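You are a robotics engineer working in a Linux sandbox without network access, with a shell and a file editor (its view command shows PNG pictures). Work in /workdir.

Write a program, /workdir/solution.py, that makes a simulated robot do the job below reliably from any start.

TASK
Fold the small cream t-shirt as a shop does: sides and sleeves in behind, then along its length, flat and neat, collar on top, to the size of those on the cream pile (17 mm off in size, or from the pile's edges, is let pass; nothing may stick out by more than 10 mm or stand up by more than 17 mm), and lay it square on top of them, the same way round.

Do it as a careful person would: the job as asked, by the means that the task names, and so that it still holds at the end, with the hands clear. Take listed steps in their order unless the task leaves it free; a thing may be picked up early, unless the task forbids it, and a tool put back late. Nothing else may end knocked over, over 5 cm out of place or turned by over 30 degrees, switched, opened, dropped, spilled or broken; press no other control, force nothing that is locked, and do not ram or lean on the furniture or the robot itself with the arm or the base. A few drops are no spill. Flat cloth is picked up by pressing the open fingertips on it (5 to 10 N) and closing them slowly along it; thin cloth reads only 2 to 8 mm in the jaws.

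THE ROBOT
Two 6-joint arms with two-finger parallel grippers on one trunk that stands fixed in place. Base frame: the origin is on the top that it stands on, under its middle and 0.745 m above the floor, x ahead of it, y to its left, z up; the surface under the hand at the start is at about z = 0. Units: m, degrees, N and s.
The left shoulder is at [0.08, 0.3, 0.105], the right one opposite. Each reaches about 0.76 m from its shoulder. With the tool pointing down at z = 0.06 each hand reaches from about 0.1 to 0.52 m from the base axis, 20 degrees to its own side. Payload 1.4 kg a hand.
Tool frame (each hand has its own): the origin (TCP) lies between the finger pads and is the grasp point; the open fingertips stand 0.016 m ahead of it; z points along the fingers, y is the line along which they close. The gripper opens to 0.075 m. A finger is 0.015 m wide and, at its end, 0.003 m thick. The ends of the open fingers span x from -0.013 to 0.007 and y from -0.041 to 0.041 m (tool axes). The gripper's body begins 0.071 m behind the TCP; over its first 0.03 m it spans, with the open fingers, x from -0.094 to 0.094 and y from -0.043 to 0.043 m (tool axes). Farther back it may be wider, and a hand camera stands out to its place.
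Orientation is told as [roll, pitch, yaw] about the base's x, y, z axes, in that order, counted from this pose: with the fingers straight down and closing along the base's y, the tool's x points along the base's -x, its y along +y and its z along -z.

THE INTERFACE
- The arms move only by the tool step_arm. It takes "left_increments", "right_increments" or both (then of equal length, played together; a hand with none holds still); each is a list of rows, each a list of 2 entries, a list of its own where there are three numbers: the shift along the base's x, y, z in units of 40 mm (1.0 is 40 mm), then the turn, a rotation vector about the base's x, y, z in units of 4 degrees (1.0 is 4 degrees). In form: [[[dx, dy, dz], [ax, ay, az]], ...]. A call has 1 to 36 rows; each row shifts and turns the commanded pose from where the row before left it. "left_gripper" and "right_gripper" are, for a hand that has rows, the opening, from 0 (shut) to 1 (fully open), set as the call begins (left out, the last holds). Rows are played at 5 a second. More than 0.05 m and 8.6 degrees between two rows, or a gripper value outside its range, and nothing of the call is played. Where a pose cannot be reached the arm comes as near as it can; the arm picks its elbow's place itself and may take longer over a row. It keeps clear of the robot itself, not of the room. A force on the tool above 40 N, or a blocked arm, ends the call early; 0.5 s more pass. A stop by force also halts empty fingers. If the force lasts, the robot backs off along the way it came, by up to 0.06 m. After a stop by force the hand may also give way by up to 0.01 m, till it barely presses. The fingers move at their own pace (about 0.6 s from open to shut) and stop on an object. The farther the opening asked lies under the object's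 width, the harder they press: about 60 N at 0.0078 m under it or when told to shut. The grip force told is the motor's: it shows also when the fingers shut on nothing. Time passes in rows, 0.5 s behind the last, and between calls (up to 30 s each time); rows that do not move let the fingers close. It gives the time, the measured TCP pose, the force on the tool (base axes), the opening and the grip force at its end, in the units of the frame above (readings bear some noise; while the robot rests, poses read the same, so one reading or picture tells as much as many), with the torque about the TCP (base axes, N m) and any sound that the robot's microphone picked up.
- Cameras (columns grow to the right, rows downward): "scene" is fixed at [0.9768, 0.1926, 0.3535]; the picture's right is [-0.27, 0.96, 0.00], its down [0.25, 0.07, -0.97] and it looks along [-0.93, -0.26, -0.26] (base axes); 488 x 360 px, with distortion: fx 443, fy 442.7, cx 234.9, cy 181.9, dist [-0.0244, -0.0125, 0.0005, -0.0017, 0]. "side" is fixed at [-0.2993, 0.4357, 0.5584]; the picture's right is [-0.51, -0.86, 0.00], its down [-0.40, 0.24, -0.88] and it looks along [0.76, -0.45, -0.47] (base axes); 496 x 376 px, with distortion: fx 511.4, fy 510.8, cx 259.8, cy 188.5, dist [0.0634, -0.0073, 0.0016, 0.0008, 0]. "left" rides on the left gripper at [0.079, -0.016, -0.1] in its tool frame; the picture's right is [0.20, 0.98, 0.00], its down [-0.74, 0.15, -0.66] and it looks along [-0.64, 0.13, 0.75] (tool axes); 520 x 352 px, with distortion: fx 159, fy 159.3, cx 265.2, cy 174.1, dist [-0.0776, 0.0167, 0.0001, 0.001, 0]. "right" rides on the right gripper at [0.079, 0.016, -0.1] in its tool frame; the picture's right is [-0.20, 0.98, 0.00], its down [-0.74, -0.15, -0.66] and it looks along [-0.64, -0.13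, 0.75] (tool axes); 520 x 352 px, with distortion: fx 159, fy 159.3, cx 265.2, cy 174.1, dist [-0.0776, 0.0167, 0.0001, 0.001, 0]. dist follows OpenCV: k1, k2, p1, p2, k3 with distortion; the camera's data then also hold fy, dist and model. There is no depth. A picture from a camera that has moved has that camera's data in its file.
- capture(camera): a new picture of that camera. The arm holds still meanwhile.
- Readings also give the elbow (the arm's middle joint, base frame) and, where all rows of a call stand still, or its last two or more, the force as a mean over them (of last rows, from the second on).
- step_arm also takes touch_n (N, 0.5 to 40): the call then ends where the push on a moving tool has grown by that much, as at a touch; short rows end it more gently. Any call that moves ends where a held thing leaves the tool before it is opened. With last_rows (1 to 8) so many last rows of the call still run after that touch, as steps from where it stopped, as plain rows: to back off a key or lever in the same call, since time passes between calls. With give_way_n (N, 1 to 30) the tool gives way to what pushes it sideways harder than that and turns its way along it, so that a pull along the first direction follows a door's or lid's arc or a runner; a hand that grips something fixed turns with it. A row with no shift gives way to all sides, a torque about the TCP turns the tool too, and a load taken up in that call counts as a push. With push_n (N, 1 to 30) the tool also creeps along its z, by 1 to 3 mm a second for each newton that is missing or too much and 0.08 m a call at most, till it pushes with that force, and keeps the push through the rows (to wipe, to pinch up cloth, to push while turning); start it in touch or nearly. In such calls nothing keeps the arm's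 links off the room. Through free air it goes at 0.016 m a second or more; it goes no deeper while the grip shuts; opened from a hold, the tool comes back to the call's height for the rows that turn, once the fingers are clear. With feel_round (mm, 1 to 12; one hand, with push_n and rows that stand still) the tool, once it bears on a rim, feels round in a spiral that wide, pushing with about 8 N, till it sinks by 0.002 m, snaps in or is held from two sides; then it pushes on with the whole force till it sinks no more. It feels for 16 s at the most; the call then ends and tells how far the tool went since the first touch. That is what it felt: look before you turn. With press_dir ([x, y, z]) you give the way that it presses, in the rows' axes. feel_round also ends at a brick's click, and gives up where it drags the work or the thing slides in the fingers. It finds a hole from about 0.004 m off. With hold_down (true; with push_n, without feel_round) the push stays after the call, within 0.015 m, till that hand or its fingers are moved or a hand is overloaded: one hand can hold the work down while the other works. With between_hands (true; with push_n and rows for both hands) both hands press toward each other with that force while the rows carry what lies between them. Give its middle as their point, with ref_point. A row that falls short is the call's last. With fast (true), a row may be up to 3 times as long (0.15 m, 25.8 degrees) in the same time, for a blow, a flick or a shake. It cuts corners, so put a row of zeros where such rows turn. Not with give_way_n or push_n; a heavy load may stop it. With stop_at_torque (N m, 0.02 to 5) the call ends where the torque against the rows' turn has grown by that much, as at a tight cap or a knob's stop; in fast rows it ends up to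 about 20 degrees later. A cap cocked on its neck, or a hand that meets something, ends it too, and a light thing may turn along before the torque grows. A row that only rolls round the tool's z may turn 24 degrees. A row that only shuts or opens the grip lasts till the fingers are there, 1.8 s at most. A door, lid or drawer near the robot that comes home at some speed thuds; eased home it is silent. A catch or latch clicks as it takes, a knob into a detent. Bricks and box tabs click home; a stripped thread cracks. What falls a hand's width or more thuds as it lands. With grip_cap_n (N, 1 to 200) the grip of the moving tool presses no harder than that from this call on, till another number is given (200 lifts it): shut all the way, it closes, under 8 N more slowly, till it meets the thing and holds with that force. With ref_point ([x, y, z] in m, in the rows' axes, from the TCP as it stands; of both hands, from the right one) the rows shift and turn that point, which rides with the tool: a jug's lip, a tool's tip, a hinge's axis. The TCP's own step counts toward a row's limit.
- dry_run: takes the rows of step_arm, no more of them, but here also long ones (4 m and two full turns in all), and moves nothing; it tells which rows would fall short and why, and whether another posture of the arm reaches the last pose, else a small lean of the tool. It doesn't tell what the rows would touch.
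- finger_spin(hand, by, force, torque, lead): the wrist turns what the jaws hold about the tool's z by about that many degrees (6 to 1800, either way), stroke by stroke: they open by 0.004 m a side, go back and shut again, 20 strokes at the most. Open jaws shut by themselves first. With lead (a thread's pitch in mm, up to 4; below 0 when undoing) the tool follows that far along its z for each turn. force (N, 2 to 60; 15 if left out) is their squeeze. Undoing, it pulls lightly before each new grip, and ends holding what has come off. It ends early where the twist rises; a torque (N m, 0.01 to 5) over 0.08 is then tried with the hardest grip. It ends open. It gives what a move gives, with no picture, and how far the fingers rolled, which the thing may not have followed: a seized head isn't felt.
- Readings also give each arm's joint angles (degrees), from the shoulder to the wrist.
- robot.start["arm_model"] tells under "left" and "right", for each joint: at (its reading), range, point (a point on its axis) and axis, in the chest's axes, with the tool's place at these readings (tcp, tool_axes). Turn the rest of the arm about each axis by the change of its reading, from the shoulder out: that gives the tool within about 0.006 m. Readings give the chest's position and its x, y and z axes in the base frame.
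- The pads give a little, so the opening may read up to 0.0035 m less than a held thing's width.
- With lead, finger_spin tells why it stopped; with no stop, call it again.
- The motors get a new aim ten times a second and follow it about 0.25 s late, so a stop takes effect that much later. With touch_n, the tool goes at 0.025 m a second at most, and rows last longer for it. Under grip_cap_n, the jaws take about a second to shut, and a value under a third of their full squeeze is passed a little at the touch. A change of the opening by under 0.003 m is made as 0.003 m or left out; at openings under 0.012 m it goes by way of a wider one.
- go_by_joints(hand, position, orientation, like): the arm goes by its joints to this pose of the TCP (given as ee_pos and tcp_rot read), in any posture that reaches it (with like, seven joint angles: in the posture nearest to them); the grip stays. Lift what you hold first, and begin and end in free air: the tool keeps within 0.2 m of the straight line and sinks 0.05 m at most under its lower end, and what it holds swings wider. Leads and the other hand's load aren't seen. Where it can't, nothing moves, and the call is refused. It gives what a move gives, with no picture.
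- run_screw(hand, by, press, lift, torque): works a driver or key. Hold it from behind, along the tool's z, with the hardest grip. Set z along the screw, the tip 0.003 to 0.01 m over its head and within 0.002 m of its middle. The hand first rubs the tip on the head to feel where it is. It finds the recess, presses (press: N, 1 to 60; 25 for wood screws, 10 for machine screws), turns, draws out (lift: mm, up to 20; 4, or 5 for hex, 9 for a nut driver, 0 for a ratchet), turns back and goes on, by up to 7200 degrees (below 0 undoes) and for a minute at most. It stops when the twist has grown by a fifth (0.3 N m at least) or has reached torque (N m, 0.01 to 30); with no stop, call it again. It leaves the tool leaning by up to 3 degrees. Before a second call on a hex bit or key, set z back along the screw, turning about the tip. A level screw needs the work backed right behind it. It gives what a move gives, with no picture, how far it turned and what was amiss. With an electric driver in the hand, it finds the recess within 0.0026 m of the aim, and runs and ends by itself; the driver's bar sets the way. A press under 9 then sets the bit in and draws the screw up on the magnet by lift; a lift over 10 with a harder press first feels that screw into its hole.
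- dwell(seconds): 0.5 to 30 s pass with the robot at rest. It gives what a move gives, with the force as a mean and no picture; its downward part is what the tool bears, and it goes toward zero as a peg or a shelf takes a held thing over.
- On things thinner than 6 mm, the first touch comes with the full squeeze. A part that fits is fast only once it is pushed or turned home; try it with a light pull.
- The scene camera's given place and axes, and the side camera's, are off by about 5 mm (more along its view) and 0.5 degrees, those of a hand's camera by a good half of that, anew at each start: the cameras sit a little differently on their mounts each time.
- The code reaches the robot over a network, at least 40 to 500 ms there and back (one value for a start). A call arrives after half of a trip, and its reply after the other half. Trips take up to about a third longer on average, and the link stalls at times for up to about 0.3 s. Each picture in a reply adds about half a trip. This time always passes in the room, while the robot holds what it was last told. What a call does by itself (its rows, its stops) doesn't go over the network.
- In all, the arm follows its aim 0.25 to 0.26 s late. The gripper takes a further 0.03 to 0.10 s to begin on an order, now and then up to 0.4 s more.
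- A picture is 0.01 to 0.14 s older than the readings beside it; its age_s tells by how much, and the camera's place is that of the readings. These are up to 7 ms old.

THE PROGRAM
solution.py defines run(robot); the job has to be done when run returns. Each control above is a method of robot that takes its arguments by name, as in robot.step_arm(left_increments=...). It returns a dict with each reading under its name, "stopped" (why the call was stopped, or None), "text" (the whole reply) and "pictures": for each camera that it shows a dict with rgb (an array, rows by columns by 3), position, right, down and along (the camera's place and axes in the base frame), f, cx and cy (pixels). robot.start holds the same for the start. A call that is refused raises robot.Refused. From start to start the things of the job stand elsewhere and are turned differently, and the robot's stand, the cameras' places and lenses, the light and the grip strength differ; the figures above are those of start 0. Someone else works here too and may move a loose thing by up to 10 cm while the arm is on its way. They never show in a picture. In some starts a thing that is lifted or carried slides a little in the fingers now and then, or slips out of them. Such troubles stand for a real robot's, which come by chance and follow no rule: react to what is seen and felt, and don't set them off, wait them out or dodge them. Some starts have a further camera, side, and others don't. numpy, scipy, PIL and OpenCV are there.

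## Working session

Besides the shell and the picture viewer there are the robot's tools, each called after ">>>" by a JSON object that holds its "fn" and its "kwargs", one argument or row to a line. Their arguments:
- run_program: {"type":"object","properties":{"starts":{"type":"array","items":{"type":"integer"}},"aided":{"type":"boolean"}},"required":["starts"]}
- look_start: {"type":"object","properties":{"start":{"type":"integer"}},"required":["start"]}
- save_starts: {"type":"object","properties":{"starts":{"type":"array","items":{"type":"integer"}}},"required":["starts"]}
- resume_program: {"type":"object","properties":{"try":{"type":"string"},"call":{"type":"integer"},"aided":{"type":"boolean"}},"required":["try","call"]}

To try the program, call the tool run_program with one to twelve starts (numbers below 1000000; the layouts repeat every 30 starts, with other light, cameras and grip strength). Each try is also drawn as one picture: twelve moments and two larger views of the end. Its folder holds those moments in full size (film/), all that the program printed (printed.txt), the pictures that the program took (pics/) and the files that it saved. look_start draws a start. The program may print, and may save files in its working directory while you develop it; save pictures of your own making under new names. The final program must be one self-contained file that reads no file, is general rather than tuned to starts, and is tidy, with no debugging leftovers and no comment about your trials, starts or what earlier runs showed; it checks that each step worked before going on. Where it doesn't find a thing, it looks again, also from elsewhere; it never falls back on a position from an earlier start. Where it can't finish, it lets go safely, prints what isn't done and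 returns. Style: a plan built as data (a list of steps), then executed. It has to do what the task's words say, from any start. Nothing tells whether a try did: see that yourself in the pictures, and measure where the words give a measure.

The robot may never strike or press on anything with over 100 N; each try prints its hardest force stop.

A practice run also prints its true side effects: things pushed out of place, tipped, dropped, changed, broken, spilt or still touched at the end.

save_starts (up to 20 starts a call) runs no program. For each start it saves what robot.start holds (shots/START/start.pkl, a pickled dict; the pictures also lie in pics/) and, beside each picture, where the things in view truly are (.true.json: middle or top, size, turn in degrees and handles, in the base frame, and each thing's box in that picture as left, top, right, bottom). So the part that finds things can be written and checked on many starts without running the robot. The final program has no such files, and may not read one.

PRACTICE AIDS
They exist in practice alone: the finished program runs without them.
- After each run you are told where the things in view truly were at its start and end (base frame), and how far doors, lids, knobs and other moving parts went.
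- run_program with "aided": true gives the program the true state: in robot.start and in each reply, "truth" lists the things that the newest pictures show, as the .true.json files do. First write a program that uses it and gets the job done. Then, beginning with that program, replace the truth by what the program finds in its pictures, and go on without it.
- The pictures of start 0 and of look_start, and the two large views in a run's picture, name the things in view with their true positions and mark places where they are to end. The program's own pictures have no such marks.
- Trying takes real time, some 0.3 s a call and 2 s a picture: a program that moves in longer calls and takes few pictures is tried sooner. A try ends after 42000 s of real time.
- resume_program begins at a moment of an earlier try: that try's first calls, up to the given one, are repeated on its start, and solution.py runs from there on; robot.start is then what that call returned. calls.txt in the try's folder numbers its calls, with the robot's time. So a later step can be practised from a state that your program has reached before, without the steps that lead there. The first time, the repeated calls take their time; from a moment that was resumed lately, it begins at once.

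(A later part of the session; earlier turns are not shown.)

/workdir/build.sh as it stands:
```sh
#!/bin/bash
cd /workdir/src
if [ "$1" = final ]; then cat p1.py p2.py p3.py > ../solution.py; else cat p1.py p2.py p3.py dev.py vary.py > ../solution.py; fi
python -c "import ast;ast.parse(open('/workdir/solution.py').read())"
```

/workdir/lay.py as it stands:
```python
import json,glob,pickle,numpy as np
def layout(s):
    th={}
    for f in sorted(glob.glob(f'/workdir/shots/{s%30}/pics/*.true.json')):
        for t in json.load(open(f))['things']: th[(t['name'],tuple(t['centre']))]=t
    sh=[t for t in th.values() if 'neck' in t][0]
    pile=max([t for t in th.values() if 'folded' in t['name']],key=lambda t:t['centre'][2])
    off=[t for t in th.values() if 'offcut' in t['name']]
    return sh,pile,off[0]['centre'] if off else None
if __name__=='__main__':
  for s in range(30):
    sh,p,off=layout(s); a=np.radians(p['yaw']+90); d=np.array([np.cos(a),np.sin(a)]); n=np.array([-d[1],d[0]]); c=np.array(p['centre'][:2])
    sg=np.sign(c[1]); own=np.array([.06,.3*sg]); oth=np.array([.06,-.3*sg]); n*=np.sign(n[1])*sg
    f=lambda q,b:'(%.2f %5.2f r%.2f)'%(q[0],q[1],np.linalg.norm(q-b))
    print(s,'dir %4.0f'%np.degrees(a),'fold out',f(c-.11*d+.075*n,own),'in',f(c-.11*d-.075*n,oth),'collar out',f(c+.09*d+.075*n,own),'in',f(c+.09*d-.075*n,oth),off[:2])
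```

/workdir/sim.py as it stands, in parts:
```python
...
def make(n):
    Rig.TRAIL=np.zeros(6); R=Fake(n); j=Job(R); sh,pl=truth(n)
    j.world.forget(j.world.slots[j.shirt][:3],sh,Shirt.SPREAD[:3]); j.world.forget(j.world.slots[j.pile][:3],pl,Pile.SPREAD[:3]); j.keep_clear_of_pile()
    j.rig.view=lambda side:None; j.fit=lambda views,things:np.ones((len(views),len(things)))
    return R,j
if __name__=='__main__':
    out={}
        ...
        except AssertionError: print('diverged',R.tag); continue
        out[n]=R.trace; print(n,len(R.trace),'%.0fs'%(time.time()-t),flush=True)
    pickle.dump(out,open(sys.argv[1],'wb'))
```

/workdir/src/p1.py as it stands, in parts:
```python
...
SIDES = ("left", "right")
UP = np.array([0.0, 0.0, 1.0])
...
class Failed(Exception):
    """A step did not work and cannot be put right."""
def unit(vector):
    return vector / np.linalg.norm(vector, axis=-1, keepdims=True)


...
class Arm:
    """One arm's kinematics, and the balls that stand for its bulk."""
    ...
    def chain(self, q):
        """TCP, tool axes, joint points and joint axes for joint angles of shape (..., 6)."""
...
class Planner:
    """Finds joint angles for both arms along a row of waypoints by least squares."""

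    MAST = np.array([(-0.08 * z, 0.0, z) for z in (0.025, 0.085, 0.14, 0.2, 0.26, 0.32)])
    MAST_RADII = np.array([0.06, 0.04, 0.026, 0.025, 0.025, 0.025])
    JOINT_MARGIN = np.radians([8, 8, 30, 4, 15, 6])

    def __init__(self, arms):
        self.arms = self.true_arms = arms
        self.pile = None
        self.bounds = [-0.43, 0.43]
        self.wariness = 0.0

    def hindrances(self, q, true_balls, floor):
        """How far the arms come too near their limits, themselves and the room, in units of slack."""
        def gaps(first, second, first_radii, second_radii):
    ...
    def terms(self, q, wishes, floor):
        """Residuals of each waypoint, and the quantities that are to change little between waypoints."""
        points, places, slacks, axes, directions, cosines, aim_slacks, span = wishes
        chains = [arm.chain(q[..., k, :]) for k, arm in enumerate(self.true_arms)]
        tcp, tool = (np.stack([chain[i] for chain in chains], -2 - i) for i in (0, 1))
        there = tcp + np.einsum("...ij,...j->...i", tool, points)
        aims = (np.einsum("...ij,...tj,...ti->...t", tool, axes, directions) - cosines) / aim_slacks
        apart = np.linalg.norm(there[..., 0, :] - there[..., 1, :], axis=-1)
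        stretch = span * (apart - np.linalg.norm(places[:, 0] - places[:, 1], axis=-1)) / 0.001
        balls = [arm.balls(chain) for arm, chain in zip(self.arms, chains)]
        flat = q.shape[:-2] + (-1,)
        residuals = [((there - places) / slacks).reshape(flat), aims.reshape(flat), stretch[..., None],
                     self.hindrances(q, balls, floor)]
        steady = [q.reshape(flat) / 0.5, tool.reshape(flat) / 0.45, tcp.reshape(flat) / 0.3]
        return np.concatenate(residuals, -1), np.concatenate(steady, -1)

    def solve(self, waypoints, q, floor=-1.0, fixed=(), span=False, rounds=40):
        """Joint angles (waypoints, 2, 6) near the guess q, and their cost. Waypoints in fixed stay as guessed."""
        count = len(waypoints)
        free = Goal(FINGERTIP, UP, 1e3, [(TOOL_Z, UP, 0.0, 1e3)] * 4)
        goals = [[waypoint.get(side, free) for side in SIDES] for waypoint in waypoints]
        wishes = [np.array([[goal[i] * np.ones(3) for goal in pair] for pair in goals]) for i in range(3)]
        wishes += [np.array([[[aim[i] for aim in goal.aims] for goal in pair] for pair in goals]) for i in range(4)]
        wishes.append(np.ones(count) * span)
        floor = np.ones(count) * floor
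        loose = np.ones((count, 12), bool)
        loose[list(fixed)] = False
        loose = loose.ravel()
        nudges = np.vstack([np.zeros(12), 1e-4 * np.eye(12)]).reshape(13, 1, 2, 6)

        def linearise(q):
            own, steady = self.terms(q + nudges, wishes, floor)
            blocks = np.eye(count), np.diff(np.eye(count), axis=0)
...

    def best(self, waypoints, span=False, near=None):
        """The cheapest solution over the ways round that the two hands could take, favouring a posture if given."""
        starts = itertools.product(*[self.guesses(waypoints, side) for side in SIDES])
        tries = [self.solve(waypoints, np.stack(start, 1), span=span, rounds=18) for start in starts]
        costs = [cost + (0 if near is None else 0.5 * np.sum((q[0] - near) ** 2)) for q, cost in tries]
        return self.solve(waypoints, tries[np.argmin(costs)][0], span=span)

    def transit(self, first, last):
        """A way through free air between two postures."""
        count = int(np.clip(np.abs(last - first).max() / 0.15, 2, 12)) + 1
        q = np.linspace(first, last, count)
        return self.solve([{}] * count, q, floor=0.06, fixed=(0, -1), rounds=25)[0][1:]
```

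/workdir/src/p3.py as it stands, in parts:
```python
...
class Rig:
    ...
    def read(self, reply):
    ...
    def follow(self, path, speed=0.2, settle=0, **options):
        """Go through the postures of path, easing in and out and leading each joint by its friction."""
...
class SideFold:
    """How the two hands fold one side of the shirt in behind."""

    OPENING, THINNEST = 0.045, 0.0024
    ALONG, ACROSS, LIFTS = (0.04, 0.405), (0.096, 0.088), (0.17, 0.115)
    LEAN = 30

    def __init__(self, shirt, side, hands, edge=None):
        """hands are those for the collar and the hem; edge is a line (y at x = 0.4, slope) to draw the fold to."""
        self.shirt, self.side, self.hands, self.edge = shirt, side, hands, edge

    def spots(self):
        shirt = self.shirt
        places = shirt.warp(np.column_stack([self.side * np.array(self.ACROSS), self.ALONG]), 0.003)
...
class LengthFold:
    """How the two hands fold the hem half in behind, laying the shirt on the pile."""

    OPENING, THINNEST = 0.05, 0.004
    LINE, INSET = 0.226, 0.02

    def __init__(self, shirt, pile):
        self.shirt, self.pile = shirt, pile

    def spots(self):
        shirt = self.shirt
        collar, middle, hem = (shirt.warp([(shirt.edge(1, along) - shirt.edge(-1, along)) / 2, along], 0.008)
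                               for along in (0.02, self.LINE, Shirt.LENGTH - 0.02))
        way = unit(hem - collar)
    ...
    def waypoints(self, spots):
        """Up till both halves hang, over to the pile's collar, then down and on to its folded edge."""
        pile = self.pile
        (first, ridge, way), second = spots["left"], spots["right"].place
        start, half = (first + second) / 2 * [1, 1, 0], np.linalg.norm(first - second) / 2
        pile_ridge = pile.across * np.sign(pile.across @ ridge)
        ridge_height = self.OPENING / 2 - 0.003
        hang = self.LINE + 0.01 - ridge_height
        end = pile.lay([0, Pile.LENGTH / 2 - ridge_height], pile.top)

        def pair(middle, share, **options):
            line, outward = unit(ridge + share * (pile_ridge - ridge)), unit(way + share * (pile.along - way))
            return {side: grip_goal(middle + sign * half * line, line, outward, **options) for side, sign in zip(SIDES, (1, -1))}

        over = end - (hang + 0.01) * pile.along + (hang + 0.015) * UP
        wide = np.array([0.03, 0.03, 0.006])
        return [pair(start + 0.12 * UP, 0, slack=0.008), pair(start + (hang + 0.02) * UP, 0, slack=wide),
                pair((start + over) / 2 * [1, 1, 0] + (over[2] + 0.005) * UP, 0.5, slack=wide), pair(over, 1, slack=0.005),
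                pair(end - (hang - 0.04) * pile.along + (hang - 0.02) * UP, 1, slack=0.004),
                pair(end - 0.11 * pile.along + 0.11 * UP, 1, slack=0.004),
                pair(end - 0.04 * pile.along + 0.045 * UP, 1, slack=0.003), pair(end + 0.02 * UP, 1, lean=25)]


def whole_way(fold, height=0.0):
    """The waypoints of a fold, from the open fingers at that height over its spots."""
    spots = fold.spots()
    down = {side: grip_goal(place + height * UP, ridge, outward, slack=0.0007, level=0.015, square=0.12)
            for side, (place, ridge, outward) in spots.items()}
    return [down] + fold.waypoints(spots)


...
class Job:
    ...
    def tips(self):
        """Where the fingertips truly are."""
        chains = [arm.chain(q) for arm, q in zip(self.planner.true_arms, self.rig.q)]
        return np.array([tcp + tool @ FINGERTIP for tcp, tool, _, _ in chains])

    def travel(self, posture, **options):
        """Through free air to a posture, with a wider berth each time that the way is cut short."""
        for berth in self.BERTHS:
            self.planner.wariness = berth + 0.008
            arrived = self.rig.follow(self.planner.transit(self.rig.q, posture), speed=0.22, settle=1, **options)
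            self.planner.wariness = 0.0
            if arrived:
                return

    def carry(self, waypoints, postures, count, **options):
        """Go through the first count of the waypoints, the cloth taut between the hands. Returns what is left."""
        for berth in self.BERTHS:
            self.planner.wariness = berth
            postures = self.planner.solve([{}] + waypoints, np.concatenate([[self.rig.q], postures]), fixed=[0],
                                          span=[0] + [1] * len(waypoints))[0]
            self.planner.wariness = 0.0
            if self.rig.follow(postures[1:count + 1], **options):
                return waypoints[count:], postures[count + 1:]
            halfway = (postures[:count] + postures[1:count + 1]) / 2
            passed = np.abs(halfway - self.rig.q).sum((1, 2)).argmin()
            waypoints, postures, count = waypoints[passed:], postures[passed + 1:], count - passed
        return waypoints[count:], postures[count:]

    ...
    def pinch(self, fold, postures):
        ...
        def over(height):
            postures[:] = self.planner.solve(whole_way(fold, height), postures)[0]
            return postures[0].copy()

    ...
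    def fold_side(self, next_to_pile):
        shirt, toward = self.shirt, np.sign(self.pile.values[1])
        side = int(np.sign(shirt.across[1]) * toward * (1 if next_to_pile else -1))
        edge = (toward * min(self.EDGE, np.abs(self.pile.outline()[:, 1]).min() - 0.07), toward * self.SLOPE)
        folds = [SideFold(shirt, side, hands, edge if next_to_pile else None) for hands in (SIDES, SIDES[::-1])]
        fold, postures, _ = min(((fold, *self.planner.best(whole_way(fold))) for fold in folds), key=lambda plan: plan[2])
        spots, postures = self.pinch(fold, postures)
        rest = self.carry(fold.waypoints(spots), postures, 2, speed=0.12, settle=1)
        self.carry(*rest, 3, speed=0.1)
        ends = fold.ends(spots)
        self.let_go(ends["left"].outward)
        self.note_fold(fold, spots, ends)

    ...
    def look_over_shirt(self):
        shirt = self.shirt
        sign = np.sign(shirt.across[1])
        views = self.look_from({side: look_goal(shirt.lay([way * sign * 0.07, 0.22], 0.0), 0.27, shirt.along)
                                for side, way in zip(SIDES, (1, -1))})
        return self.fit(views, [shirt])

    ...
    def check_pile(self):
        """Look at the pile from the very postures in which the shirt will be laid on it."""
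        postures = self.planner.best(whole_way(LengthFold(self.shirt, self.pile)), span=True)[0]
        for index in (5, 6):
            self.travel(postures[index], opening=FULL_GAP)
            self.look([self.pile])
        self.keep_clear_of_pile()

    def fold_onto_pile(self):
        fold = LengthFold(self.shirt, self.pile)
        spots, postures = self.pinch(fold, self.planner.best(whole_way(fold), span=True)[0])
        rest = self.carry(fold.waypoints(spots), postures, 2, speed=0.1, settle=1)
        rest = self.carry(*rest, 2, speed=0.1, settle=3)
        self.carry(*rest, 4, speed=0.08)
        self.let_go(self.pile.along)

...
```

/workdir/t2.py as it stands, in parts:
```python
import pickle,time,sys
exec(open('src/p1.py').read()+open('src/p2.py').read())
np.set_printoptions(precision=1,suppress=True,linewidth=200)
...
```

View /workdir/v/a.jpg

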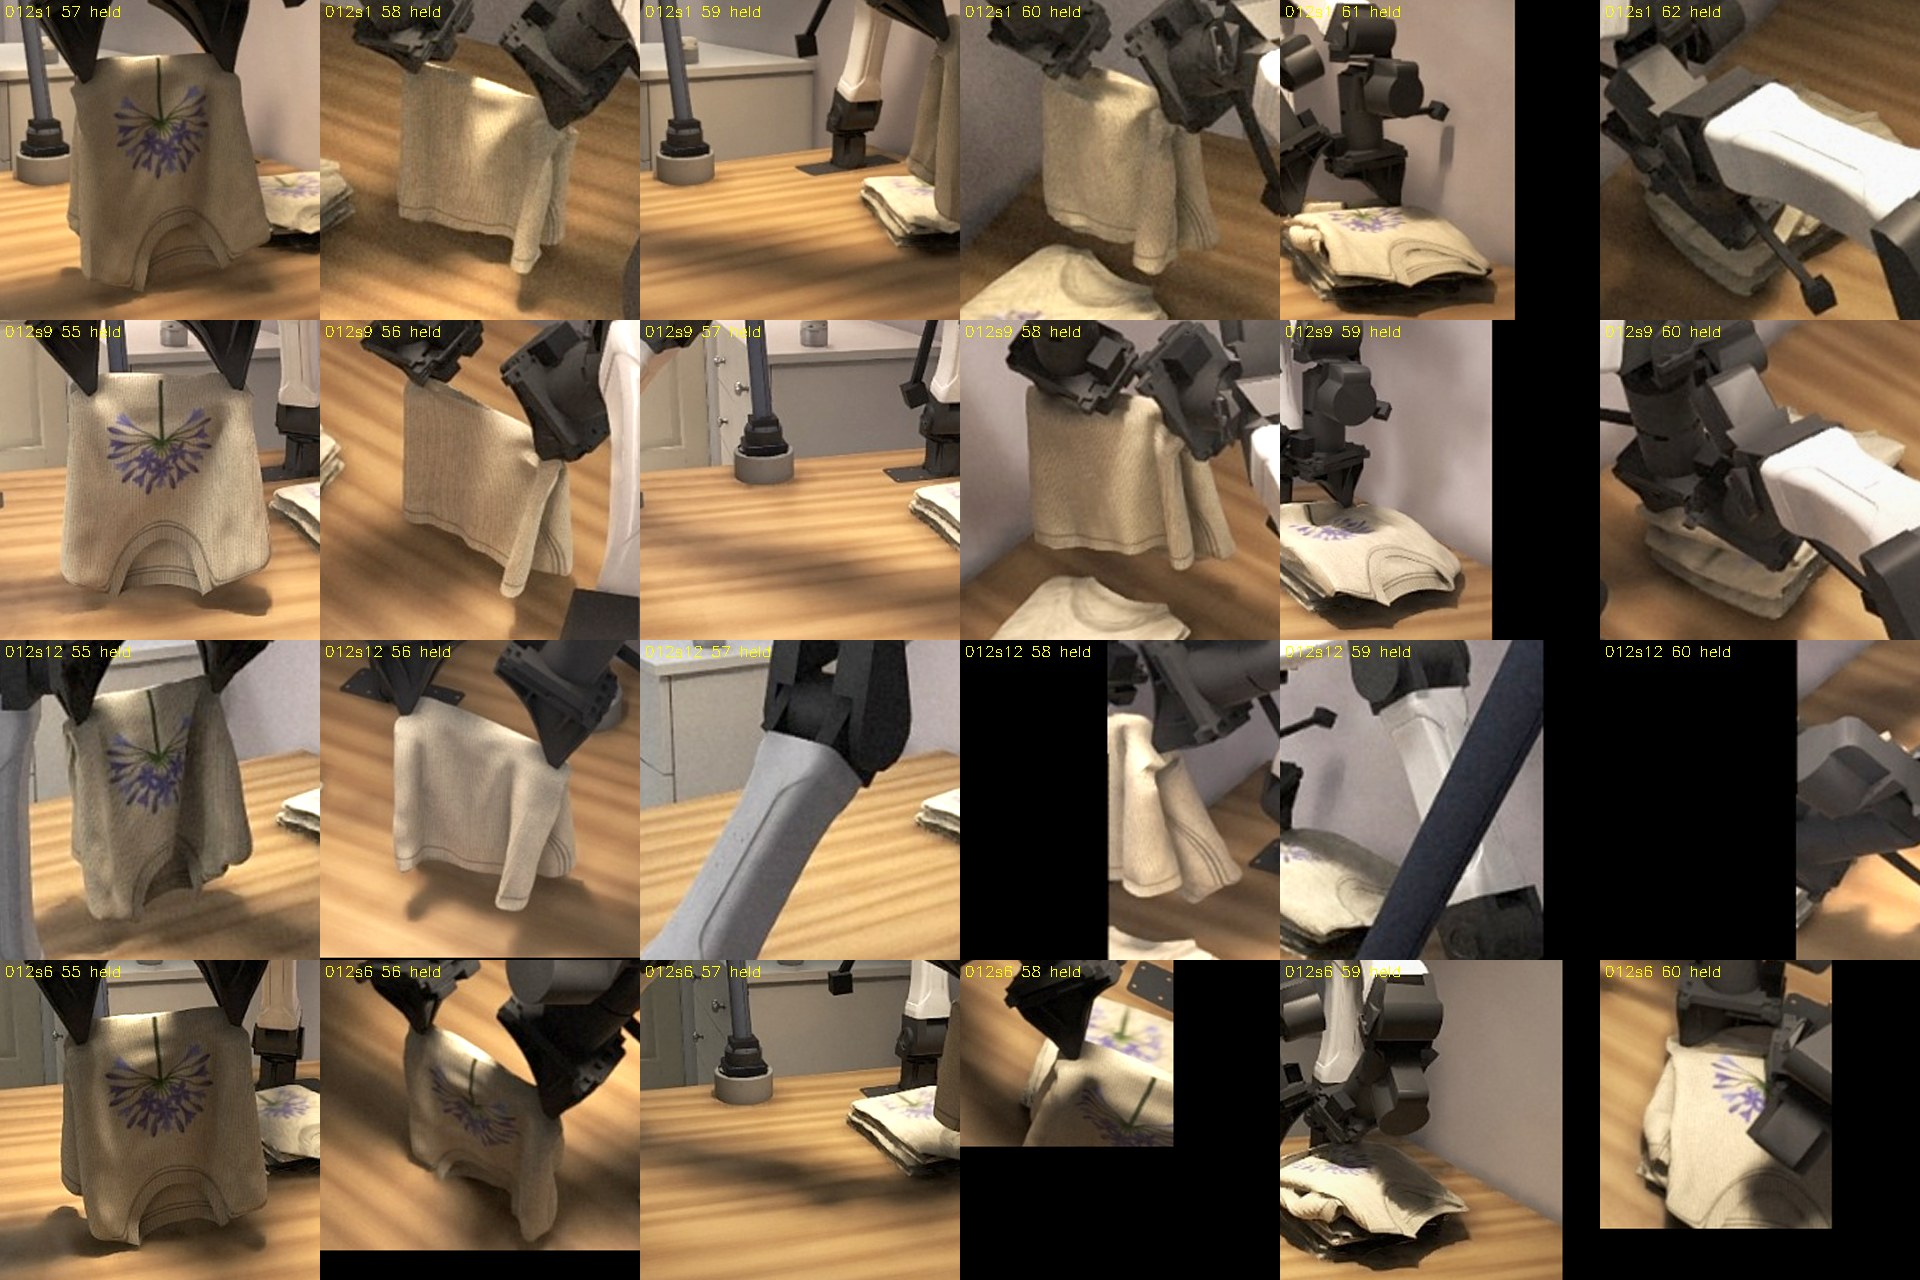

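```bash
cd /workdir && cp -r src src_012 && python - <<'E'
import re
p=open('src/p1.py').read()
p=p.replace('''        points, places, slacks, axes, directions, cosines, aim_slacks, span = wishes
''','''        points, places, slacks, axes, directions, cosines, aim_slacks, span, twist = wishes
''')
p=p.replace('''        apart = np.linalg.norm(there[..., 0, :] - there[..., 1, :], axis=-1)
        stretch = span * (apart - np.linalg.norm(places[:, 0] - places[:, 1], axis=-1)) / 0.001
''','''        line = there[..., 0, :] - there[..., 1, :]
        stretch = span * (np.linalg.norm(line, axis=-1) - np.linalg.norm(places[:, 0] - places[:, 1], axis=-1)) / 0.001
        line_in_hands = np.einsum("...kij,...i->...kj", tool, unit(line))
''')
p=p.replace('''        steady = [q.reshape(flat) / 0.5, tool.reshape(flat) / 0.45, tcp.reshape(flat) / 0.3]
''','''        steady = [q.reshape(flat) / 0.5, tool.reshape(flat) / 0.45, tcp.reshape(flat) / 0.3, line_in_hands.reshape(flat) / twist]
''')
p=p.replace('''    def solve(self, waypoints, q, floor=-1.0, fixed=(), span=False, rounds=40):
        """Joint angles (waypoints, 2, 6) near the guess q, and their cost. Waypoints in fixed stay as guessed."""
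''','''    def solve(self, waypoints, q, floor=-1.0, fixed=(), twist=None, rounds=40):
        """Joint angles (waypoints, 2, 6) near the guess q, and their cost. Waypoints in fixed stay as guessed.

        With twist the hands hold cloth between them: they keep their distance, and each turns against
        the line between them by about that little from one waypoint to the next.
        """
''')
p=p.replace('''        wishes.append(np.ones(count) * span)
''','''        wishes += [np.array([bool(twist and waypoint) for waypoint in waypoints]), twist or np.inf]
''')
p=p.replace('''    def best(self, waypoints, span=False, near=None):''','''    def best(self, waypoints, twist=None, near=None):''').replace('span=span','twist=twist')
p=p[:p.index('    def transit(')]+'''    def transit(self, first, last, least_share=0.0):
        """A way through free air between two postures; where it must, by way of the resting posture or a share of it."""
        ways = []
        for share in (least_share, 0.6, 1.0):
            via = (first + last) / 2
            via[:, :5] += share * (np.array([arm.rest[:5] for arm in self.arms]) + self.RAISE - via[:, :5])
            legs = [np.linspace(one, other, int(np.clip(np.abs(other - one).max() / 0.15, 1, 7)) + 1)
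                    for one, other in ((first, via), (via, last))]
            q = np.concatenate([legs[0], legs[1][1:]])
            q = self.solve([{}] * len(q), q, floor=0.06, fixed=(0, -1), rounds=25)[0]
            fine = np.linspace(q[:-1], q[1:], 5, axis=1).reshape(-1, 2, 6)
            balls = [arm.balls(arm.chain(fine[:, k])) for k, arm in enumerate(self.true_arms)]
            near = self.hindrances(fine, balls, np.full(len(fine), -1.0))
            ways.append(((near - np.maximum(near[0], near[-1])).max(), q[1:]))
            if ways[-1][0] < 1.5:
                break
        return min(ways, key=lambda way: way[0])[1]
'''
p=p.replace('''    JOINT_MARGIN = np.radians([8, 8, 30, 4, 15, 6])
''','''    JOINT_MARGIN = np.radians([8, 8, 30, 4, 15, 6])
    RAISE = np.radians([0, -15, -10, 0, 0])
''')
open('src/p1.py','w').write(p)

p=open('src/p3.py').read()
p=p.replace('''    OPENING, THINNEST = 0.045, 0.0024
    ALONG, ACROSS, LIFTS = (0.04, 0.405), (0.096, 0.088), (0.17, 0.115)
''','''    OPENING, THINNEST, TWIST = 0.045, 0.0024, 0.3
    ALONG, ACROSS, LIFTS = (0.04, 0.405), (0.096, 0.076), (0.17, 0.125)
''')
p=p.replace('''    OPENING, THINNEST = 0.05, 0.004
    LINE, INSET = 0.226, 0.02
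''','''    OPENING, THINNEST, TWIST = 0.05, 0.004, 0.03
    LINE, INSET, STRETCH = 0.226, 0.015, 0.002
    # The way down on to the pile: distance still to go, height, lean and slack.
    SWEEP = ((0.25, 0.225, 0, 0.006), (0.235, 0.185, 0, 0.005), (0.17, 0.12, 0, 0.004), (0.1, 0.06, 10, 0.003),
             (0.035, 0.028, 25, 0.002), (0.0, 0.018, 35, 0.0015))
''')
p=p.replace("np.linalg.norm(first - second) / 2\n","np.linalg.norm(first - second) / 2 + self.STRETCH\n")
a=p.index('        over = end - (hang + 0.01)'); b=p.index('def whole_way')
p=p[:a]+'''        sweep = [pair(end - rest * pile.along + height * UP, 1, lean=lean, slack=slack) for rest, height, lean, slack in self.SWEEP]
        over, wide = (sweep[0]["left"].place + sweep[0]["right"].place) / 2, np.array([0.03, 0.03, 0.006])
        return [pair(start + 0.12 * UP, 0, slack=0.008), pair(start + (hang + 0.02) * UP, 0, slack=wide),
                pair((start + over) / 2 * [1, 1, 0] + (over[2] + 0.008) * UP, 0.5, slack=wide), *sweep]


'''+p[b:]
p=p.replace('''            arrived = self.rig.follow(self.planner.transit(self.rig.q, posture), speed=0.22, settle=1, **options)
            self.planner.wariness = 0.0
            if arrived:
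                return
''','''            way = self.planner.transit(self.rig.q, posture, berth / self.BERTHS[-1])
            self.planner.wariness = 0.0
            if self.rig.follow(way, speed=0.22, settle=1, **options):
                return
        raise Failed("the arms found no free way")
''')
p=p.replace('''    def carry(self, waypoints, postures, count, **options):''','''    def carry(self, fold, waypoints, postures, count, **options):''')
p=p.replace('''fixed=[0],
                                          span=[0] + [1] * len(waypoints))[0]''','''fixed=[0],
                                          twist=fold.TWIST)[0]''')
p=p.replace("self.planner.solve(whole_way(fold, height), postures)[0]","self.planner.solve(whole_way(fold, height), postures, twist=fold.TWIST)[0]")
p=p.replace("self.planner.best(whole_way(fold))","self.planner.best(whole_way(fold), fold.TWIST)")
p=p.replace("self.carry(fold.waypoints","self.carry(fold, fold.waypoints").replace("self.carry(*rest","self.carry(fold, *rest")
p=p.replace("whole_way(LengthFold(self.shirt, self.pile)), span=True)","whole_way(LengthFold(self.shirt, self.pile)), LengthFold.TWIST)")
p=p.replace("self.planner.best(whole_way(fold), span=True)","self.planner.best(whole_way(fold), fold.TWIST)")
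p=p.replace('''        self.carry(fold, *rest, 4, speed=0.08)
''','''        rest = self.carry(fold, *rest, 4, speed=0.08)
        self.carry(fold, *rest, 1, speed=0.05, settle=1)
''')
p=p.replace("way * sign * 0.07, 0.22]","way * sign * 0.1, 0.22]")
open('src/p3.py','w').write(p)

p=open('sim.py').read()
p=p.replace('''        out[n]=R.trace; print(n,len(R.trace),'%.0fs'%(time.time()-t),flush=True)''','''        out[n]=R.trace; Q=np.array([q for _,q in R.trace]); B=[a.balls(a.chain(Q[:,k])) for k,a in enumerate(R.A)]
        g=(np.linalg.norm(B[0][:,:,None]-B[1][:,None],axis=-1)-Arm.RADII[:,None]-Arm.RADII).min((1,2))
        sg=np.min([(np.linalg.norm(b[:,Arm.WRIST][:,:,None]-b[:,Arm.UPPER][:,None],axis=-1)-Arm.RADII[Arm.WRIST][:,None]-Arm.RADII[Arm.UPPER]).min((1,2)) for b in B],0)
        lim=np.min([np.degrees(np.minimum(Q[:,k]-a.low,a.high-Q[:,k])).min(1) for k,a in enumerate(R.A)],0)
        print(n,len(R.trace),'%.0fs'%(time.time()-t),'arm-arm %.0f @%d'%(g.min()*1e3,g.argmin()),'self %.0f @%d'%(sg.min()*1e3,sg.argmin()),'limit %.1f @%d'%(lim.min(),lim.argmin()),*R.notes,flush=True)''')
p=p.replace('''    return R,j
''','''    R.notes=[]; carry=j.carry
    def c(fold,w,*a,**k):
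        r=carry(fold,w,*a,**k); goal=w[len(w)-len(r[0])-1]; tp=j.tips(); e=max(np.linalg.norm(t-goal[h].place) for t,h in zip(tp,SIDES))
        T=[a.chain(q)[1] for a,q in zip(R.A,R.q)]; ln=unit(tp[0]-tp[1])
        if isinstance(fold,LengthFold): R.notes.append('|e%.0f t%+.0f%+.0f'%(e*1e3,*[np.degrees(np.arcsin(t[:,2]@ln)) for t in T])+(' lean%+.0f%+.0f'%tuple(np.degrees(np.arctan2(-t[:,2]@j.pile.along,-t[2,2])) for t in T) if not r[0] else ''))
        elif not r[0]: R.notes.append('e%.0f'%(e*1e3))
        return r
    j.carry=c
    return R,j
''')
open('sim.py','w').write(p)
E
export OMP_NUM_THREADS=1 OPENBLAS_NUM_THREADS=1; (timeout 500 python sim.py v/a.pkl $(seq 0 14) > v/a.txt 2>&1 & timeout 500 python sim.py v/b.pkl $(seq 15 29) > v/b.txt 2>&1; wait); cat v/a.txt v/b.txt
```

```text
0 375 5s arm-arm 10 @115 self 66 @209 limit 3.8 @299 e0 e0 |e15 t-44-9 |e3 t-45-10 |e0 t-46-12 |e0 t-46-12 lean-48-10
1 382 5s arm-arm 15 @207 self 70 @358 limit 3.3 @269 e0 e0 |e14 t+7+42 |e5 t+8+43 |e0 t+11+41 |e0 t+11+41 lean+5+27
2 390 5s arm-arm 4 @347 self 39 @90 limit 3.3 @339 e0 e0 |e17 t-45-3 |e4 t-46-5 |e0 t-46-11 |e1 t-46-12 lean-32-33
3 398 6s arm-arm 7 @339 self 9 @374 limit 2.5 @384 e0 e0 |e17 t+10+39 |e6 t+12+40 |e0 t+12+39 |e0 t+12+38 lean-5+27
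4 369 4s arm-arm 10 @275 self 22 @339 limit 3.8 @177 e0 e0 |e13 t+6+37 |e4 t+7+37 |e0 t+7+36 |e0 t+7+36 lean+19+25
5 376 7s arm-arm 13 @350 self 9 @349 limit 3.1 @359 e0 e0 |e18 t+10+45 |e6 t+11+46 |e0 t+13+44 |e0 t+14+44 lean-18-5
6 383 5s arm-arm 14 @295 self 6 @350 limit 0.7 @361 e0 e0 |e13 t-1+31 |e3 t-0+31 |e0 t+1+30 |e0 t+1+30 lean-30+24
7 384 6s arm-arm 12 @22 self 62 @363 limit 3.7 @310 e0 e0 |e24 t+12+51 |e6 t+14+52 |e0 t+19+51 |e0 t+20+51 lean+3+28
8 393 5s arm-arm 15 @303 self 11 @371 limit 3.8 @316 e0 e0 |e23 t+12+52 |e6 t+15+53 |e0 t+19+51 |e0 t+20+51 lean+5+15
9 377 5s arm-arm 10 @294 self 9 @352 limit 3.2 @362 e0 e0 |e14 t+9+39 |e5 t+10+40 |e0 t+11+38 |e0 t+11+38 lean+2+25
10 385 5s arm-arm 10 @323 self 67 @366 limit 3.6 @267 e0 e0 |e19 t+12+48 |e8 t+14+48 |e0 t+15+47 |e0 t+15+47 lean+20+31
11 396 5s arm-arm 11 @331 self 69 @374 limit 3.7 @314 e0 e0 |e22 t+10+46 |e29 t+12+46 |e0 t+12+45 |e0 t+12+45 lean+20+30
12 395 5s arm-arm 13 @296 self 50 @230 limit 3.1 @268 e0 e0 |e26 t-53-15 |e13 t-56-19 |e0 t-58-20 |e0 t-59-20 lean-13+14
13 377 6s arm-arm 13 @26 self 8 @351 limit 1.9 @361 e0 e0 |e19 t+12+49 |e6 t+15+49 |e0 t+17+48 |e0 t+17+48 lean-9+27
14 390 5s arm-arm 12 @202 self 9 @363 limit 2.6 @373 e0 e0 |e10 t-5+35 |e4 t-5+36 |e0 t-4+35 |e0 t-4+35 lean-7+27
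15 391 5s arm-arm 14 @195 self 48 @90 limit 3.6 @321 e0 e0 |e21 t-52-11 |e5 t-53-14 |e0 t-54-18 |e0 t-55-19 lean-46+4
16 388 4s arm-arm 14 @202 self 9 @362 limit 2.6 @371 e0 e0 |e9 t-7+31 |e4 t-7+32 |e0 t-7+31 |e0 t-7+31 lean-5+26
17 409 5s arm-arm 7 @321 self 9 @382 limit 3.1 @393 e0 e0 |e16 t+4+36 |e6 t+6+35 |e0 t+6+34 |e0 t+6+34 lean+7+28
18 393 5s arm-arm 15 @278 self 7 @362 limit 3.7 @268 e0 e0 |e26 t+12+52 |e6 t+15+53 |e0 t+19+51 |e0 t+19+51 lean-0+8
19 381 6s arm-arm 10 @28 self 9 @359 limit 2.0 @365 e0 e0 |e24 t+9+45 |e5 t+10+46 |e0 t+14+45 |e0 t+15+45 lean-20+5
20 348 4s arm-arm 25 @122 self 70 @94 limit 3.7 @295 e0 e0 |e11 t-24+17 |e2 t-25+17 |e0 t-24+16 |e0 t-24+16 lean-38+1
21 385 6s arm-arm 7 @327 self 8 @364 limit 1.8 @371 e0 e0 |e22 t+9+40 |e7 t+12+40 |e0 t+12+39 |e0 t+12+38 lean-13+26
22 385 6s arm-arm 12 @203 self 87 @97 limit 3.6 @270 e0 e0 |e19 t+12+51 |e6 t+14+52 |e0 t+17+51 |e0 t+18+51 lean-7+28
23 378 5s arm-arm 12 @201 self 9 @353 limit 2.2 @363 e0 e0 |e18 t+12+48 |e7 t+14+48 |e0 t+15+47 |e0 t+15+47 lean-8+20
24 388 5s arm-arm 15 @300 self 8 @366 limit 2.9 @273 e0 e0 |e19 t+13+51 |e6 t+16+52 |e0 t+20+51 |e0 t+20+51 lean+5+17
25 397 4s arm-arm 10 @315 self 9 @376 limit 2.3 @383 e0 e0 |e14 t+8+37 |e5 t+9+37 |e0 t+9+36 |e0 t+9+36 lean-8+24
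26 386 4s arm-arm 14 @346 self 9 @359 limit 3.0 @370 e0 e0 |e19 t+12+47 |e6 t+15+47 |e0 t+16+46 |e0 t+15+46 lean+1+27
27 396 5s arm-arm 9 @315 self 8 @375 limit 1.4 @382 e0 e0 |e14 t+7+38 |e5 t+8+38 |e0 t+9+36 |e0 t+9+36 lean-18+24
28 396 7s arm-arm 14 @22 self 35 @378 limit 3.7 @318 e0 e0 |e27 t+8+44 |e45 t+9+45 |e0 t+9+43 |e0 t+9+43 lean+18+30
29 370 5s arm-arm 14 @198 self 51 @95 limit 3.6 @317 e0 e0 |e9 t-24+7 |e4 t-24+7 |e0 t-23+3 |e0 t-23+2 lean-55-11
```

```bash
cd /workdir && ls runs | tail -2 && grep -n "TWIST\|SWEEP" src/p3.py | head -20 && cat > src/vary.py <<'E'
_V = [{}, {"LengthFold.INSET": 0.006}, {"LengthFold.INSET": 0.03}, {"LengthFold.TWIST": 0.3}]
VARY = {n + 30 * k: v for n in (1, 9, 12) for k, v in enumerate(_V)}
E
./build.sh && echo built
```

```text
012_start6
012_start9
103:    OPENING, THINNEST, TWIST = 0.045, 0.0024, 0.3
143:    OPENING, THINNEST, TWIST = 0.05, 0.004, 0.03
146:    SWEEP = ((0.25, 0.225, 0, 0.006), (0.235, 0.185, 0, 0.005), (0.17, 0.12, 0, 0.004), (0.1, 0.06, 10, 0.003),
175:        sweep = [pair(end - rest * pile.along + height * UP, 1, lean=lean, slack=slack) for rest, height, lean, slack in self.SWEEP]
224:                                          twist=fold.TWIST)[0]
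273:            postures[:] = self.planner.solve(whole_way(fold, height), postures, twist=fold.TWIST)[0]
300:        fold, postures, _ = min(((fold, *self.planner.best(whole_way(fold), fold.TWIST)) for fold in folds), key=lambda plan: plan[2])
346:        postures = self.planner.best(whole_way(LengthFold(self.shirt, self.pile)), LengthFold.TWIST)[0]
354:        spots, postures = self.pinch(fold, self.planner.best(whole_way(fold), fold.TWIST)[0])
built
```

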